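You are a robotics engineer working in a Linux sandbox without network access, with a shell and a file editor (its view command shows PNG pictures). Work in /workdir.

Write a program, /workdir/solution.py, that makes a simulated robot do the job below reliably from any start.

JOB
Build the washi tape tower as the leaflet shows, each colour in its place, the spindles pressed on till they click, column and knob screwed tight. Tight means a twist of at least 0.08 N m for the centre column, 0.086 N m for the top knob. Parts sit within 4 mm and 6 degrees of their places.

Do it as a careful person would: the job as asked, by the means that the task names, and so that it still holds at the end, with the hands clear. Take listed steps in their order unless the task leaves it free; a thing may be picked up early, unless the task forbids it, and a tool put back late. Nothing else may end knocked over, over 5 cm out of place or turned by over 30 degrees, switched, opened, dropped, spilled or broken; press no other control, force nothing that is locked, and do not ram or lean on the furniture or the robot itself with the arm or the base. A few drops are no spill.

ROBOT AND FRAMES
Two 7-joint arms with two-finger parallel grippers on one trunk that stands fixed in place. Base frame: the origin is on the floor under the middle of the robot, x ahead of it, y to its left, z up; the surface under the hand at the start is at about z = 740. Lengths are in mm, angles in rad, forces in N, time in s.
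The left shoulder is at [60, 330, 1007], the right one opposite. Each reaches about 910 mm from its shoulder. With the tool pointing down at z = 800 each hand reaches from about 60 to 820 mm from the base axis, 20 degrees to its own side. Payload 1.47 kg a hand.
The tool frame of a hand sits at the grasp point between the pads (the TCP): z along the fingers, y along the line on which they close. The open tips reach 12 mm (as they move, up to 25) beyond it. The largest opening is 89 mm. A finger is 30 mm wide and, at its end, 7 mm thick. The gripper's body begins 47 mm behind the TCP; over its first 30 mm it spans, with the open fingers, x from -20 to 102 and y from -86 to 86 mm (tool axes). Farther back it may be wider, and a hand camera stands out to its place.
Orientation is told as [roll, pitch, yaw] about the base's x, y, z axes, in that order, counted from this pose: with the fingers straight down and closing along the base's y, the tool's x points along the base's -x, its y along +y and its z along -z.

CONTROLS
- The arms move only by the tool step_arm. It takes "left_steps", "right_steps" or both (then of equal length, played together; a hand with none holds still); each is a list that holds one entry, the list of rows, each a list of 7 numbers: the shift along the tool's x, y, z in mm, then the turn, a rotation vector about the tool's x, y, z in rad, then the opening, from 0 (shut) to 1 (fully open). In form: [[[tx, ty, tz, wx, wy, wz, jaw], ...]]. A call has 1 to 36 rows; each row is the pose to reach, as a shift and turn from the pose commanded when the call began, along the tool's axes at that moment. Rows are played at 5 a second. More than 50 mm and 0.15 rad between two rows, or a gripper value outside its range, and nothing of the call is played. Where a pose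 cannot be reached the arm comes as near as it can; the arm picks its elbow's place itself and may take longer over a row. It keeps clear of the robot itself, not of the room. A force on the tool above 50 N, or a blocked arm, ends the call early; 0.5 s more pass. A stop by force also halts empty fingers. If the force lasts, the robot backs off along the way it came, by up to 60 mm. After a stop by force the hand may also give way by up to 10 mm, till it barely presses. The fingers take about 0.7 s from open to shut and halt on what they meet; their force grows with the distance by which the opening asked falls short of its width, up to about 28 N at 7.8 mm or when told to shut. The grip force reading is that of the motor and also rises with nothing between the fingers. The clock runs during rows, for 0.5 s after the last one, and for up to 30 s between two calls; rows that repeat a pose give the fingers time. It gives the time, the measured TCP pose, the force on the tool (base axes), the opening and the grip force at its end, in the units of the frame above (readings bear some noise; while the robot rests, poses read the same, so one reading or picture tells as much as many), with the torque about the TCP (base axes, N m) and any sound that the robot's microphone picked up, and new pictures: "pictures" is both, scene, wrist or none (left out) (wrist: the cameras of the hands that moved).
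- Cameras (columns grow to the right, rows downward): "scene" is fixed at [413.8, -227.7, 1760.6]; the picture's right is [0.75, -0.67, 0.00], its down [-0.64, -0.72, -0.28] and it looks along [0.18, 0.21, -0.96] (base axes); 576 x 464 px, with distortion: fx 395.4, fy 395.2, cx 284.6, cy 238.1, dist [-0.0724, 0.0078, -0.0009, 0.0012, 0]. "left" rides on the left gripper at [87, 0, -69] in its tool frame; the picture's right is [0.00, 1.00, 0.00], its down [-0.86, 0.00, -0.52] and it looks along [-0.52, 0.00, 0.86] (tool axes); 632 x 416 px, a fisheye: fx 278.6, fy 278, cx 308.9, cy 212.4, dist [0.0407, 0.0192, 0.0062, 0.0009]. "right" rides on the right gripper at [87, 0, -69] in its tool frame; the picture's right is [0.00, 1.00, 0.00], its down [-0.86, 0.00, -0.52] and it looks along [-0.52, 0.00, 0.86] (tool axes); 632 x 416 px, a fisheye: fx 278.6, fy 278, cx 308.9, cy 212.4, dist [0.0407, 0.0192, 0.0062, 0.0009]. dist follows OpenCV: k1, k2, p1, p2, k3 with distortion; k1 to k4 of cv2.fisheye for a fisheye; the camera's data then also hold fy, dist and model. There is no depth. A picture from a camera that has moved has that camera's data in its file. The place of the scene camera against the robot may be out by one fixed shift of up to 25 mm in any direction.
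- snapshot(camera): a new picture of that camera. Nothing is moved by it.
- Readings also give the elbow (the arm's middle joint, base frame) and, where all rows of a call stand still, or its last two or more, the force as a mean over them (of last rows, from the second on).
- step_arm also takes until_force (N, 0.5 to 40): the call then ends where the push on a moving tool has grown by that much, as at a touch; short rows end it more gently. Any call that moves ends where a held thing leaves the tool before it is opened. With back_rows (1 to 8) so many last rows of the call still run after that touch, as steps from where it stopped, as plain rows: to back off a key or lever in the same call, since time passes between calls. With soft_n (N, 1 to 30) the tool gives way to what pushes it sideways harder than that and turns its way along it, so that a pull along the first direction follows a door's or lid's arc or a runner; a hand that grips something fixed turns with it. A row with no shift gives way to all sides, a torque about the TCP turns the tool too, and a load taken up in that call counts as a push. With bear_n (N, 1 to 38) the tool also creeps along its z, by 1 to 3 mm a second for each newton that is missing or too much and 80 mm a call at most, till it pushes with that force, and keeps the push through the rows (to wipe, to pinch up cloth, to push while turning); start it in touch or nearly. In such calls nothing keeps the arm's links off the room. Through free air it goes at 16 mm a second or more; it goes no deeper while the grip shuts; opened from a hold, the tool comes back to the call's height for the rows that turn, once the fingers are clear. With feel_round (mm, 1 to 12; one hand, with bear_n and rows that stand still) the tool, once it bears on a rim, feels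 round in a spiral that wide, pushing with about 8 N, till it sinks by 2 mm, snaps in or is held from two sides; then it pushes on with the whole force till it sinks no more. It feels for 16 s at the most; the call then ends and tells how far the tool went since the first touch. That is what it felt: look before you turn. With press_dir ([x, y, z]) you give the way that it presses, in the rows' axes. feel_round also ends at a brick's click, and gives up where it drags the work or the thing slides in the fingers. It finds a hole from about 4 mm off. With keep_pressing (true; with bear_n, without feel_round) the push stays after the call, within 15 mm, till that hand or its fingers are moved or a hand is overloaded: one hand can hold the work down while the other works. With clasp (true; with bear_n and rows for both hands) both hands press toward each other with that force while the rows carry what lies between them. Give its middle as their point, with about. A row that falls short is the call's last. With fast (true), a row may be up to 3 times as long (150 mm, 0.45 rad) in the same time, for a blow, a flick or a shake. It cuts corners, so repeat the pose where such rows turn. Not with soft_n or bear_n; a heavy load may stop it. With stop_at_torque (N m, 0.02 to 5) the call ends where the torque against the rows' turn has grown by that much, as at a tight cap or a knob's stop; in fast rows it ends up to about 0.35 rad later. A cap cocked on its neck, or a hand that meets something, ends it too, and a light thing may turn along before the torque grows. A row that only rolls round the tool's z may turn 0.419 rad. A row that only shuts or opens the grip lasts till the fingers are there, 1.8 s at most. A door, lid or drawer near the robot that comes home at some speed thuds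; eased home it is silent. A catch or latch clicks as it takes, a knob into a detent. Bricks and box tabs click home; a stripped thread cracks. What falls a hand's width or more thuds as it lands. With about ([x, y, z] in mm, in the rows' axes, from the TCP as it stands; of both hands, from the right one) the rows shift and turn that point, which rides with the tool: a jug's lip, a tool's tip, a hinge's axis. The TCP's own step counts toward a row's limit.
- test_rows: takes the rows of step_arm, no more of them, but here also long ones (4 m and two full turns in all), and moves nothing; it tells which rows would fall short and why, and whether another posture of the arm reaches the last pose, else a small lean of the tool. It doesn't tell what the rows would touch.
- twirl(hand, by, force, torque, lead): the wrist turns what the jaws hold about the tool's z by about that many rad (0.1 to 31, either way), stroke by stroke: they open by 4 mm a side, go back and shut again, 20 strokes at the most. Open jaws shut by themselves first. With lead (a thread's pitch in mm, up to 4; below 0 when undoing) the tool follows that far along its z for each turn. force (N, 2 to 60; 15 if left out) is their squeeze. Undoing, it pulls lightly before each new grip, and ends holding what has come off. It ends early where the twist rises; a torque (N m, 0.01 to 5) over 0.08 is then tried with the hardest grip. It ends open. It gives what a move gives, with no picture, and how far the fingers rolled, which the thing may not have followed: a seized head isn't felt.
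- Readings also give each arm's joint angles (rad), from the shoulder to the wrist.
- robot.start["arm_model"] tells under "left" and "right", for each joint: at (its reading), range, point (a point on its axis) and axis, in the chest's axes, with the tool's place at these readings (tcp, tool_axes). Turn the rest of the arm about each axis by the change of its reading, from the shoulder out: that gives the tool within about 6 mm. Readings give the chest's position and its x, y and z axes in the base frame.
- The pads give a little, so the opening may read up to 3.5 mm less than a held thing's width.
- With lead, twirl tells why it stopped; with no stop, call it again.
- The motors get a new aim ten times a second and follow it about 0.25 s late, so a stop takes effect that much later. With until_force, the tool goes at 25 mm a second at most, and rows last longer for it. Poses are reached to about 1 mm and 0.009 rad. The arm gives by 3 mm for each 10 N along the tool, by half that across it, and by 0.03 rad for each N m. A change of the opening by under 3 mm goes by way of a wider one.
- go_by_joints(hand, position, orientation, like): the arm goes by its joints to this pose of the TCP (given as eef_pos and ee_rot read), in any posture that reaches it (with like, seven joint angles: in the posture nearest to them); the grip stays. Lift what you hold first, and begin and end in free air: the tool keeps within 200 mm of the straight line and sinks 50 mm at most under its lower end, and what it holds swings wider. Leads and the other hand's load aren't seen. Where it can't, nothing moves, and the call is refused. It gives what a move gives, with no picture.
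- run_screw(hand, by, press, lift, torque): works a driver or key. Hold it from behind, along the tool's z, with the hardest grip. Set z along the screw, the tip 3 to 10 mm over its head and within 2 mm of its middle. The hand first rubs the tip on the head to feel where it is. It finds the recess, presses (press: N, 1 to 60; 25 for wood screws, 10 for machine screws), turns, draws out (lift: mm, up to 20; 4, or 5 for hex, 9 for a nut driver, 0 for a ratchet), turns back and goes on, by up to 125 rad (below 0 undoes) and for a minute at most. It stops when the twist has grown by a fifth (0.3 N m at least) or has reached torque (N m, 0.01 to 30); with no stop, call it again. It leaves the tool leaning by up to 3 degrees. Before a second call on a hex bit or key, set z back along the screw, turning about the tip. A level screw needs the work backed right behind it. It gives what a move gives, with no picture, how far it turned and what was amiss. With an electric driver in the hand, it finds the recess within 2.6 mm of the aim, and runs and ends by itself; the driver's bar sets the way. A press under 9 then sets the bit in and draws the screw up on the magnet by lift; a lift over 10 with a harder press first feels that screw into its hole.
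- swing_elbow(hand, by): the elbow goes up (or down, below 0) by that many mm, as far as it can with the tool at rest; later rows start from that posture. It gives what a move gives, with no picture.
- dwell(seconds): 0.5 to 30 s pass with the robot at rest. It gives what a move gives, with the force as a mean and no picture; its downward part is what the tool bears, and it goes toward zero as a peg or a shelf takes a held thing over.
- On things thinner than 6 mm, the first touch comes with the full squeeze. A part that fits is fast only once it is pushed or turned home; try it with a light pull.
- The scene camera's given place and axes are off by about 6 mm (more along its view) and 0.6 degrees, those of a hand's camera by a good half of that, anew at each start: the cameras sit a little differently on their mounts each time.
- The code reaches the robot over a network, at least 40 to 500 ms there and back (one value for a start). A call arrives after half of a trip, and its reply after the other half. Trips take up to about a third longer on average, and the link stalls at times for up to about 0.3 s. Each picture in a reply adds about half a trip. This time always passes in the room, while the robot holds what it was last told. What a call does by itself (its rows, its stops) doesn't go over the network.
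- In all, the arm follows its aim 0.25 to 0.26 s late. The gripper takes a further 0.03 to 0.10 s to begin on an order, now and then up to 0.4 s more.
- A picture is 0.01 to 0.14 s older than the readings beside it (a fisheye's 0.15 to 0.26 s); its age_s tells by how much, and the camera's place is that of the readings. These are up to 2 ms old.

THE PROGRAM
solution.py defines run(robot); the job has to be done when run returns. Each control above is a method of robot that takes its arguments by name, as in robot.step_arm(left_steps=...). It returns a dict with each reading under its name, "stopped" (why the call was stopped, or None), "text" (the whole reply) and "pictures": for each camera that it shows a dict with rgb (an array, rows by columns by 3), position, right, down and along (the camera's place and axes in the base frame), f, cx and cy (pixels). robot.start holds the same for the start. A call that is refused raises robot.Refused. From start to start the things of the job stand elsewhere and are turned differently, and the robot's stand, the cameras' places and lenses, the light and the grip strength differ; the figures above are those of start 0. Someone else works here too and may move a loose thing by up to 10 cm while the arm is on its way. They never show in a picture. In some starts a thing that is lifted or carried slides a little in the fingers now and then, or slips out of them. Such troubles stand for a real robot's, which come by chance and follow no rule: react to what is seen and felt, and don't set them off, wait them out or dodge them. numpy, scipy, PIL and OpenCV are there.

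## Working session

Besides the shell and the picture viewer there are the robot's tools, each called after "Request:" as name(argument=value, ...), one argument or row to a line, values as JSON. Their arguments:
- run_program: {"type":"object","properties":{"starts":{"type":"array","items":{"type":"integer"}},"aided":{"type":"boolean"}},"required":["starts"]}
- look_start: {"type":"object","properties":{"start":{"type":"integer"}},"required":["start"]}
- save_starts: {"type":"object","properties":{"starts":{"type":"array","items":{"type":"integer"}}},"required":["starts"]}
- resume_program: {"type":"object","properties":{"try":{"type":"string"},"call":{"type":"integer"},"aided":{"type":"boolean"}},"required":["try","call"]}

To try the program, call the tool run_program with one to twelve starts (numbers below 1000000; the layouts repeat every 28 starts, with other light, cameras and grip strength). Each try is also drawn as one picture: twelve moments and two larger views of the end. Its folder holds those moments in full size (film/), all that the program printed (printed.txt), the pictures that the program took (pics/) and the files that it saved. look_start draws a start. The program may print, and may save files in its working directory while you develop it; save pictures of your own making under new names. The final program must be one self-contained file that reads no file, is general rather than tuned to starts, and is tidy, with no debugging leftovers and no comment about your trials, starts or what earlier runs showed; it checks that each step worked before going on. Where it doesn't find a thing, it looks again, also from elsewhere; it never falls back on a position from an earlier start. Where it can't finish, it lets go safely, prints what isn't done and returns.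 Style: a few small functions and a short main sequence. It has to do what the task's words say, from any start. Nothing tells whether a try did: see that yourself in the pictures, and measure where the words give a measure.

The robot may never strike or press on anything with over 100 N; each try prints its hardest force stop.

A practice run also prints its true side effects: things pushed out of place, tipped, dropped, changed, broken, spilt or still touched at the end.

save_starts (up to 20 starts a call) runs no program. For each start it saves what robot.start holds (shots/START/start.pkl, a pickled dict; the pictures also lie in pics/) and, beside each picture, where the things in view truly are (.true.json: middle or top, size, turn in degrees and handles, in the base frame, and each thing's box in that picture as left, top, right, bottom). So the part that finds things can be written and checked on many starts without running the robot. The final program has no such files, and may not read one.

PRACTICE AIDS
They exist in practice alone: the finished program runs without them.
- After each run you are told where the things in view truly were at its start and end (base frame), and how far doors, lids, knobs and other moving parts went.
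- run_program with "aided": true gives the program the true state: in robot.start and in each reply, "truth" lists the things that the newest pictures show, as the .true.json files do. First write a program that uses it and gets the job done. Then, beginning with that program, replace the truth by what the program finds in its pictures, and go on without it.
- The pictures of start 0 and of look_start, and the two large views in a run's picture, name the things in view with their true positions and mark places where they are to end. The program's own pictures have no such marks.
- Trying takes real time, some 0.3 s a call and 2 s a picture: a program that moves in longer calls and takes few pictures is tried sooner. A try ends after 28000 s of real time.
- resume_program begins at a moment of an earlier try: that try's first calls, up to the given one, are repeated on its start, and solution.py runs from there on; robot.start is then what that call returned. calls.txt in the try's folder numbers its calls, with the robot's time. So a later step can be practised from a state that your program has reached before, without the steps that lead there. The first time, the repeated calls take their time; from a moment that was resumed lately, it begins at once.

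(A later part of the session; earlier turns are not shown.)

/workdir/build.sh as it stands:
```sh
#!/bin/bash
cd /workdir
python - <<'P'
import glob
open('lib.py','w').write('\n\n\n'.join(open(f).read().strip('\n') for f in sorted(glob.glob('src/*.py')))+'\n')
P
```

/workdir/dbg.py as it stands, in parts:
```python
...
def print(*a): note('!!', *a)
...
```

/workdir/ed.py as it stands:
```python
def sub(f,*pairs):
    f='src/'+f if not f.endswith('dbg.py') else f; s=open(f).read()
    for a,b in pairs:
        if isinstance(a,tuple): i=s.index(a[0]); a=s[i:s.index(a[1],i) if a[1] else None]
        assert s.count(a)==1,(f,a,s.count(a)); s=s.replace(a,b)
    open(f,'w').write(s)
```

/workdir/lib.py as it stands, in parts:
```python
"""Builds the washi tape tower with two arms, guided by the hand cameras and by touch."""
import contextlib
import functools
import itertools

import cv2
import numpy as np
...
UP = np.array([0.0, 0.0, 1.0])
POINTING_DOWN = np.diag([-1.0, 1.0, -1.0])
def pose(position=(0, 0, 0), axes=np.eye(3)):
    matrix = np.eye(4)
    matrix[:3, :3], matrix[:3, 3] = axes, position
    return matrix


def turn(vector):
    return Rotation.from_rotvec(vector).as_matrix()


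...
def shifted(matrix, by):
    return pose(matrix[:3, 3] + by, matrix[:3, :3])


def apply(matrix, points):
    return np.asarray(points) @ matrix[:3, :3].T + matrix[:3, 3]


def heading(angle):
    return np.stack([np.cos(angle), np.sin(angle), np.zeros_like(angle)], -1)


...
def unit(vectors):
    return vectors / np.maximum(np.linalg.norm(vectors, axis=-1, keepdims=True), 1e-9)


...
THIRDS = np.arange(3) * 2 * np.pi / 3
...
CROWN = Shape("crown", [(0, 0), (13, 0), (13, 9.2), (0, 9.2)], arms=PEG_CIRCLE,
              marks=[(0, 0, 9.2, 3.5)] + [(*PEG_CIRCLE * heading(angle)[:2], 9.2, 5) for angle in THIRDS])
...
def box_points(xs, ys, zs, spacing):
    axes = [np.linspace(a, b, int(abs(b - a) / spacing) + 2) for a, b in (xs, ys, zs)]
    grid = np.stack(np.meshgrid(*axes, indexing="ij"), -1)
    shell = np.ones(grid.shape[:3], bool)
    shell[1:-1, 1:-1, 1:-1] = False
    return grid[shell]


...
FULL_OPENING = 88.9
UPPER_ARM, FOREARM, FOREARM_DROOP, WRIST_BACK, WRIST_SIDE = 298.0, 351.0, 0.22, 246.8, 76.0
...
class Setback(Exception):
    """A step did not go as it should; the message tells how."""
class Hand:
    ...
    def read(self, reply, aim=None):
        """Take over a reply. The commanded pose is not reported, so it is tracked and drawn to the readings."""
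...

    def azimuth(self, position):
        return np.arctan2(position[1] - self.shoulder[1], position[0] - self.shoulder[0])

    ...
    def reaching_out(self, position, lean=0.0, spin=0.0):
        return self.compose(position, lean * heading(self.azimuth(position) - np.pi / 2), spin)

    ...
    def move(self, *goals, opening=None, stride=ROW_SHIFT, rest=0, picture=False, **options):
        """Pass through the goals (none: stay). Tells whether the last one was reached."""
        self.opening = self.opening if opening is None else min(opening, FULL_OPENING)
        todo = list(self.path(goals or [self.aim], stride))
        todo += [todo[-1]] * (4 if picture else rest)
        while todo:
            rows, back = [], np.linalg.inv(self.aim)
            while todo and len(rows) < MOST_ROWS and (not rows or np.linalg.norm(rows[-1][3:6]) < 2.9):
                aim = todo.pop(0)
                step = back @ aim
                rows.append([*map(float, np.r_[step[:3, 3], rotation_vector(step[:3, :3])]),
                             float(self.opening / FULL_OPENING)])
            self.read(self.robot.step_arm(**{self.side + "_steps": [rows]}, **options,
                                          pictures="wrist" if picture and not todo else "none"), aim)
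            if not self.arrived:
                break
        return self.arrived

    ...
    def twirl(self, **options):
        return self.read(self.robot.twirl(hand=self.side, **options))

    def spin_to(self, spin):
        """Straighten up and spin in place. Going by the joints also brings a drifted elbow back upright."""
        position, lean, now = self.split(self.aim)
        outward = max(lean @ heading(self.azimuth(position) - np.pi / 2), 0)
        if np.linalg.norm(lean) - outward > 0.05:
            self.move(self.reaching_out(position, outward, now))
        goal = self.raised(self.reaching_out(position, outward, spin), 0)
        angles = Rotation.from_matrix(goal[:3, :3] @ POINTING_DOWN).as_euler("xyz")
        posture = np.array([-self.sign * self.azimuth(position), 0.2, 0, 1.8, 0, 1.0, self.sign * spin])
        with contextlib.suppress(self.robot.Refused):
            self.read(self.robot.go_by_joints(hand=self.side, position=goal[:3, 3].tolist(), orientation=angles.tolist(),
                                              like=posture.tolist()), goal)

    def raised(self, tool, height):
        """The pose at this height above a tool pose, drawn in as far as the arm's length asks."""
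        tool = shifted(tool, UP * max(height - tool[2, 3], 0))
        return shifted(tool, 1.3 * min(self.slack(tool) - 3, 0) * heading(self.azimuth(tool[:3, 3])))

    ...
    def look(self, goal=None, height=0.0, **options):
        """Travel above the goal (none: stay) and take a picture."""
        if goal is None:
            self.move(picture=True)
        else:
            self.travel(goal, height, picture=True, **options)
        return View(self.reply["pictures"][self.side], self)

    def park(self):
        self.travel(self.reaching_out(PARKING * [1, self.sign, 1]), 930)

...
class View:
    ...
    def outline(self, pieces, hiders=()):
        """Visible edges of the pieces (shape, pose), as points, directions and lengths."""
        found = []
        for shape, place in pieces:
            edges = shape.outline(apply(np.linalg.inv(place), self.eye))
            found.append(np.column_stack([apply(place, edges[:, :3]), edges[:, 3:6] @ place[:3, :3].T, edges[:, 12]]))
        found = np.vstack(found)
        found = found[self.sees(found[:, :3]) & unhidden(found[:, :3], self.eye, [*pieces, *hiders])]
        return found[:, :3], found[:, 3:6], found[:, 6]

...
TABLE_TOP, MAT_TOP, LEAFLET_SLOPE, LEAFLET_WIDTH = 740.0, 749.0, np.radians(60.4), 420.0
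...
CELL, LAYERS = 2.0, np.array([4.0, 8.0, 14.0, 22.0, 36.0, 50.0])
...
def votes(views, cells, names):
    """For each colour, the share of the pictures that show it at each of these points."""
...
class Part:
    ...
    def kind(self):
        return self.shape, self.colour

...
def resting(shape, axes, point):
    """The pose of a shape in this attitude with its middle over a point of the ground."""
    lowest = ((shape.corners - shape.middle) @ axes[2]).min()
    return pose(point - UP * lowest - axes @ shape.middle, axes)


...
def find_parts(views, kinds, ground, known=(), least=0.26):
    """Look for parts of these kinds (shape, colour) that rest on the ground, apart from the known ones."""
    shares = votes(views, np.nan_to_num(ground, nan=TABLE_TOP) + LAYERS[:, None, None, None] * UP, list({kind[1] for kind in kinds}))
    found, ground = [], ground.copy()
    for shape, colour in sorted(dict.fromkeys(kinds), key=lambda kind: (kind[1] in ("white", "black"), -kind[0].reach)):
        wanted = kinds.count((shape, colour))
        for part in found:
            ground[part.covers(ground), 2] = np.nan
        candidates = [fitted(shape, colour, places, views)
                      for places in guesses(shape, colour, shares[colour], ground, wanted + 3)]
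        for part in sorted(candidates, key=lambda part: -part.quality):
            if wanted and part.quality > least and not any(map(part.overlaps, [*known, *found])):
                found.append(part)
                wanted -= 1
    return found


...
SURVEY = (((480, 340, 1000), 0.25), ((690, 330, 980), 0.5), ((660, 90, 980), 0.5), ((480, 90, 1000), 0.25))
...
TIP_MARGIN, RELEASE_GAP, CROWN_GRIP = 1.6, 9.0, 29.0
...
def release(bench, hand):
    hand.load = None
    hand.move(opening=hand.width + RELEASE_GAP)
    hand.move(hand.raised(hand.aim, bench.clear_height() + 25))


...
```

```bash
cd /workdir
./build.sh && awk 'length>120{print FILENAME":"FNR": "length": "$0}' src/*.py; python - <<'E'
import ast,re,collections
s=open('lib.py').read(); t=ast.parse(s)
names=[n.name for n in ast.walk(t) if isinstance(n,(ast.FunctionDef,ast.ClassDef))]
for n in t.body:
    if isinstance(n,ast.Assign):
        names+=[x.id for x in ast.walk(n.targets[0]) if isinstance(x,ast.Name)]
    if isinstance(n,(ast.Import,ast.ImportFrom)): names+=[a.name for a in n.names]
print('unused',[n for n in names if len(re.findall(r'\b'+n+r'\b',s))<2])
print('dups',[n for n,c in collections.Counter(names).items() if c>1])
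print(sorted([(n.end_lineno-n.lineno+1,n.name) for n in ast.walk(t) if isinstance(n,ast.FunctionDef)])[-8:])
for f in ast.walk(t):
    if isinstance(f,ast.FunctionDef):
        st={x.id for x in ast.walk(f) if isinstance(x,ast.Name) and isinstance(x.ctx,ast.Store)}|{a.arg for a in f.args.args}
        ld={x.id for x in ast.walk(f) if isinstance(x,ast.Name) and isinstance(x.ctx,ast.Load)}
        if st-ld-{'_','self'}: print(f.name,st-ld)
E
grep -n '#' lib.py | grep -v -- '-----' | cut -c1-170; wc -l lib.py
```

```text
src/15_shapes.py:123: 125: GRIPPER_BODY = np.vstack([box_points((-30, 30), (-52, 52), (-80, -47), 8), box_points((-57, 42), (-52, 52), (-150, -78), 12),
src/15_shapes.py:124: 125:                           box_points((72, 99), (-18, 18), (-100, -66), 8), box_points((42, 116), (-20, 20), (-150, -88), 12),
src/20_hand.py:119: 121:             self.read(self.robot.go_by_joints(hand=self.side, position=goal[:3, 3].tolist(), orientation=angles.tolist(),
src/20_hand.py:152: 121:         droop = FOREARM_DROOP + np.arccos(min((length ** 2 + FOREARM ** 2 - UPPER_ARM ** 2) / (2 * length * FOREARM), 1))
src/30_view.py:31: 121:         return local[..., :2] * scale[..., None] * [self.lens["f"], self.lens["fy"]] + [self.lens["cx"], self.lens["cy"]]
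src/30_view.py:42: 125:         depth[(np.hypot(u - self.lens["cx"], v - self.lens["cy"]) > 1.1 * self.lens["f"]) | (v > 0.9 * height) | (v < 2)] = 0
src/30_view.py:71: 123:         best = np.arange(len(points)), np.argmax(np.minimum(contrast, 0.25) / (1 + (steps[2:-2] / steps[-3]) ** 2), axis=1)
src/40_find.py:70: 121:     for gaps, angles in ((np.arange(-48, 49, 4), np.arange(-4, 5) * 0.03), (np.arange(-2, 3), np.arange(-2, 3) * 0.008)):
src/45_parts.py:45: 125:         cores = apply(self.place, self.shape.middle + np.arange(0, self.shape.arms + 1, 10)[:, None, None] * heading(THIRDS))
src/45_parts.py:90: 127:         yield [resting(shape, attitudes[k], np.r_[cells[local[k].argmax(), :2], height]) for k, height in dict.fromkeys(tries)]
src/45_parts.py:142: 133:     shares = votes(views, np.nan_to_num(ground, nan=TABLE_TOP) + LAYERS[:, None, None, None] * UP, list({kind[1] for kind in kinds}))
src/50_bench.py:3: 121: STACKS = {"purple": ("purple", "pink", "black"), "green": ("green", "white", "blue"), "red": ("red", "orange", "yellow")}
src/50_bench.py:96: 124:             views += [hand.look(hand.reaching_out([x, hand.sign * y - 50 * spin, z], lean, spin), 930, opening=FULL_OPENING)
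src/60_plan.py:43: 130:     for lean, aside, flip in itertools.product(np.arange(-15, 17) * np.pi / 16, (0, -5, 5, -10, 10), range(1 + (shape is CROWN))):
src/60_plan.py:44: 125:         hold = pose((CROWN_GRIP * (shape is CROWN), 0, height), turn([0, lean, 0]) @ turn(UP * np.pi * flip) @ POINTING_DOWN)
unused ['run', 'numpy']
dups ['__init__', 'outline', 'attempt']
[(20, '__init__'), (20, 'check_load'), (21, 'carry_out'), (21, 'find_leaflet'), (21, 'fitted'), (22, 'pick_up'), (26, 'grasps'), (32, 'align')]
votes {'share'}
480:LEAFLET_PICTURES = ((149, 85), (25, 83), (-125, 69))  # middle and width of those in its lowest row
691:    if shape is KNOB:  # so nearly round that its colour tells little of its attitude
885:        for part in near:  # a neighbour that these pictures leave open stays on the map
921:# For each shape: its width in the fingers, the stretch of its axis on which the pads may bear,
922:# the point on it that the fingers go for, and how far they reach past that point.
927:SCREWED = {COLUMN: 0.16, KNOB: 0.2}  # the twist to which they are tightened, N m
1090:# For each shape, the tips that it has to go over: their height above the base's foot, how far past them
1091:# it must get to be on, how the hand feels for them, and with what push.
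1095:CLOSE_UP_BIAS = np.array([0.4, 0, 0])  # a held part lies this much nearer the camera than its outline suggests
1385 lib.py
```

```bash
cd /workdir && cp lib.py lib_before_tidy.py && python - <<'E'
from ed import sub
sub('00_head.py',
 ('''"""Builds the washi tape tower with two arms, guided by the hand cameras and by touch."""''',
  '''"""Builds the washi tape tower with two arms, guided by the hand cameras and by touch.

Parts are found by their colours and measured by laying their outlines on the pictures. Each is gripped, carried
over the tower, felt onto its place and checked; after a setback the robot looks again and goes on from there.
Lengths are in mm, angles in rad, and poses are 4 x 4 matrices in the robot's base frame.
"""'''))
sub('15_shapes.py',
 (('GRIPPER_BODY = ',None),'''GRIPPER_BODY = np.vstack([
    box_points((-30, 30), (-52, 52), (-80, -47), 8), box_points((-57, 42), (-52, 52), (-150, -78), 12),
    box_points((72, 99), (-18, 18), (-100, -66), 8), box_points((42, 116), (-20, 20), (-150, -88), 12),
    box_points((-55, 55), (-55, 55), (-310, -150), 30)])
'''))
sub('20_hand.py',
 ('''go_by_joints(hand=self.side, position=goal[:3, 3].tolist(), orientation=angles.tolist(),
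                                              like=posture.tolist()), goal)''',
  '''go_by_joints(hand=self.side, position=goal[:3, 3].tolist(),
                                              orientation=angles.tolist(), like=posture.tolist()), goal)'''),
 ('''        droop = FOREARM_DROOP + np.arccos(min((length ** 2 + FOREARM ** 2 - UPPER_ARM ** 2) / (2 * length * FOREARM), 1))
        forearm = turn(droop * hinge) @ unit(line)
''','''        droop = np.arccos(min((length ** 2 + FOREARM ** 2 - UPPER_ARM ** 2) / (2 * length * FOREARM), 1))
        forearm = turn((FOREARM_DROOP + droop) * hinge) @ unit(line)
'''))
sub('30_view.py',
 ('''        return local[..., :2] * scale[..., None] * [self.lens["f"], self.lens["fy"]] + [self.lens["cx"], self.lens["cy"]]
''','''        focal, centre = (self.lens["f"], self.lens["fy"]), (self.lens["cx"], self.lens["cy"])
        return local[..., :2] * scale[..., None] * focal + centre
'''),
 ('''        depth[(np.hypot(u - self.lens["cx"], v - self.lens["cy"]) > 1.1 * self.lens["f"]) | (v > 0.9 * height) | (v < 2)] = 0
''','''        corners = np.hypot(u - self.lens["cx"], v - self.lens["cy"]) > 1.1 * self.lens["f"]
        depth[corners | (v > 0.9 * height) | (v < 2)] = 0
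'''),
 ('''        best = np.arange(len(points)), np.argmax(np.minimum(contrast, 0.25) / (1 + (steps[2:-2] / steps[-3]) ** 2), axis=1)
''','''        nearness = 1 / (1 + (steps[2:-2] / steps[-3]) ** 2)
        best = np.arange(len(points)), np.argmax(np.minimum(contrast, 0.25) * nearness, axis=1)
'''))
sub('40_find.py',
 ('''    for gaps, angles in ((np.arange(-48, 49, 4), np.arange(-4, 5) * 0.03), (np.arange(-2, 3), np.arange(-2, 3) * 0.008)):
''','''    for gaps, angles in ((range(-48, 49, 4), np.arange(-4, 5) * 0.03), (range(-2, 3), np.arange(-2, 3) * 0.008)):
'''))
sub('45_parts.py',
 ('''        cores = apply(self.place, self.shape.middle + np.arange(0, self.shape.arms + 1, 10)[:, None, None] * heading(THIRDS))
        return np.any([np.linalg.norm((points - core)[..., :2], axis=-1) < 20
                       for core in np.unique(cores.reshape(-1, 3), axis=0)], axis=0)
''','''        spine = np.arange(0, self.shape.arms + 1, 10)[:, None, None] * heading(THIRDS)
        cores = np.unique(apply(self.place, self.shape.middle + spine).reshape(-1, 3), axis=0)
        return np.any([np.linalg.norm((points - core)[..., :2], axis=-1) < 20 for core in cores], axis=0)
'''),
 ('''        yield [resting(shape, attitudes[k], np.r_[cells[local[k].argmax(), :2], height]) for k, height in dict.fromkeys(tries)]
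''','''        yield [resting(shape, attitudes[k], np.r_[cells[local[k].argmax(), :2], height])
               for k, height in dict.fromkeys(tries)]
'''),
 ('''    shares = votes(views, np.nan_to_num(ground, nan=TABLE_TOP) + LAYERS[:, None, None, None] * UP, list({kind[1] for kind in kinds}))
''','''    layers = np.nan_to_num(ground, nan=TABLE_TOP) + LAYERS[:, None, None, None] * UP
    shares = votes(views, layers, list({colour for _, colour in kinds}))
'''),
 ('''    for shape, colour in sorted(dict.fromkeys(kinds), key=lambda kind: (kind[1] in ("white", "black"), -kind[0].reach)):
''','''    plainest_first = sorted(dict.fromkeys(kinds), key=lambda kind: (kind[1] in ("white", "black"), -kind[0].reach))
    for shape, colour in plainest_first:
'''))
sub('50_bench.py',
 ('''STACKS = {"purple": ("purple", "pink", "black"), "green": ("green", "white", "blue"), "red": ("red", "orange", "yellow")}
STEPS = (''','''# The leaflet: the rolls over each disc from the bottom up, and all parts in their order, posed on the base.
STACKS = {"purple": ("purple", "pink", "black"), "green": ("green", "white", "blue"),
          "red": ("red", "orange", "yellow")}
STEPS = ('''),
 ('''            views += [hand.look(hand.reaching_out([x, hand.sign * y - 50 * spin, z], lean, spin), 930, opening=FULL_OPENING)
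                      for (x, y, z), lean in SURVEY]
''','''            goals = [hand.reaching_out([x, hand.sign * y - 50 * spin, z], lean, spin) for (x, y, z), lean in SURVEY]
            views += [hand.look(goal, 930, opening=FULL_OPENING) for goal in goals]
'''))
sub('60_plan.py',
 ('''    found = []
    for lean, aside, flip in itertools.product(np.arange(-15, 17) * np.pi / 16, (0, -5, 5, -10, 10), range(1 + (shape is CROWN))):
        hold = pose((CROWN_GRIP * (shape is CROWN), 0, height), turn([0, lean, 0]) @ turn(UP * np.pi * flip) @ POINTING_DOWN)
''','''    spot, flips = ((CROWN_GRIP, 0, height), (0, 1)) if shape is CROWN else ((0, 0, height), (0,))
    found = []
    for lean, aside, flip in itertools.product(np.arange(-15, 17) * np.pi / 16, (0, -5, 5, -10, 10), flips):
        hold = pose(spot, turn([0, lean, 0]) @ turn(UP * np.pi * flip) @ POINTING_DOWN)
'''))
E
./build.sh; awk 'length>120{print FILENAME":"FNR": "length}' lib.py; grep -n -B3 -- '^# ------' lib.py | head -12; python t_find3.py 022 15 23; python t_margin.py 27; sed -n '/^# -* the job/,$p' lib.py
```

```text
14-from scipy.spatial.transform import Rotation
15-
16-
17:# ---------------------------------------------------------------- geometry
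--
65-    return np.arccos(np.clip(matrix[2, 2], -1, 1))
66-
67-
68:# ---------------------------------------------------------------- shapes
--
193-    box_points((-55, 55), (-55, 55), (-310, -150), 30)])
194-
022_start15 16 35s minq 0.34 ['purple roll q0.34 d0.0 t22/22']
022_start23 16 34s minq 0.41 ['knob q0.53 d1.4 t69/77']
025_start27 16 far783 foot817 maxx877 ['orange roll[877. 261.]t0 momo']
# ---------------------------------------------------------------- the job

def prepare(bench):
    for _ in range(3):
        try:
            return bench.get_bearings()
        except Setback as setback:
            print(f"Looking again: {setback}.")
    raise Setback("the work place could not be made out")


def carry_out(bench, step):
    """Get the step's part onto its seat, by way of free spots where one grip will not do."""
    failures = 0
    for bench.round in range(24):
        try:
            if failures:
                recover(bench, step)
            if step not in bench.built and not bench.active.load:
                pick_up(bench, step)
                failures = 0
            if bench.active.load:
                put_down(bench, bench.active, step if failures < 2 else None)
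            failures = 0
        except Setback as setback:
            print(f"Trying again: {setback}.")
            failures += 1
        if step in bench.built:
            return
        if failures == 7:
            break
    raise Setback(f"the {step.name} could not be fitted")


def withdraw(bench):
    """Set down what is still held and take the hand out of the way."""
    hand = bench.active
    with contextlib.suppress(Setback):
        if hand.load:
            put_down(bench, hand, None)
    if hand.load:
        hand.move(shifted(hand.aim, UP * (TABLE_TOP - hand.aim[2, 3])), until_force=3)
        release(bench, hand)
    with contextlib.suppress(Setback):
        hand.park()


def run(robot):
    bench = Bench(robot)
    try:
        prepare(bench)
        for step in STEPS:
            carry_out(bench, step)
        print("The tower is built.")
    except (Setback, robot.Refused) as setback:
        print(f"Stopped: {setback}. Not done: {', '.join(step.name for step in STEPS if step not in bench.built)}.")
    withdraw(bench)
```

```bash
cd /workdir && grep -h REFUSED runs/02*/trace.txt | cut -c1-110 | sort | uniq -c | sort -rn | head -5; python - <<'E'
from ed import sub
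sub('20_hand.py',
 ('''    def azimuth(self, position):''','''    def command(self, control, aim=None, **arguments):
        try:
            return self.read(control(**arguments), aim)
        except self.robot.Refused as refusal:
            raise Setback(f"the {self.side} arm refused a move") from refusal

    def azimuth(self, position):'''),
 ('''            self.read(self.robot.step_arm(**{self.side + "_steps": [rows]}, **options,
                                          pictures="wrist" if picture and not todo else "none"), aim)
''','''            self.command(self.robot.step_arm, aim, **{self.side + "_steps": [rows]}, **options,
                         pictures="wrist" if picture and not todo else "none")
'''),
 ('self.read(self.robot.twirl(hand=self.side, **options))','self.command(self.robot.twirl, hand=self.side, **options)'),
 (('        with contextlib.suppress(self.robot.Refused):','\n    def raised'),
  '''        with contextlib.suppress(Setback):
            self.command(self.robot.go_by_joints, goal, hand=self.side, position=goal[:3, 3].tolist(),
                         orientation=angles.tolist(), like=posture.tolist())
'''))
sub('80_main.py',
 ('''    for bench.round in range(24):
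        try:''','''    for number in range(MOST_ROUNDS):
        bench.round = number
        try:'''),
 ('failures == 7:','failures == MOST_FAILURES:'),
 ('''def prepare(bench):''','''MOST_ROUNDS, MOST_FAILURES = 24, 8  # for one step: rounds in all, and setbacks in a row


def prepare(bench):'''),
 ('''    if hand.load:
        hand.move(shifted(hand.aim, UP * (TABLE_TOP - hand.aim[2, 3])), until_force=3)
        release(bench, hand)
    with contextlib.suppress(Setback):
        hand.park()
''','''    with contextlib.suppress(Setback):
        if hand.load:
            hand.move(shifted(hand.aim, UP * (TABLE_TOP - hand.aim[2, 3])), until_force=3)
            release(bench, hand)
        hand.park()
'''),
 ('except (Setback, robot.Refused) as setback:','except Setback as setback:'))
E
./build.sh && cp lib.py solution.py && python -c "import solution" && cp solution.py final_v1.py && md5sum solution.py
```

```text
05d26b44f2d390451b0d8d4108280486  solution.py
```

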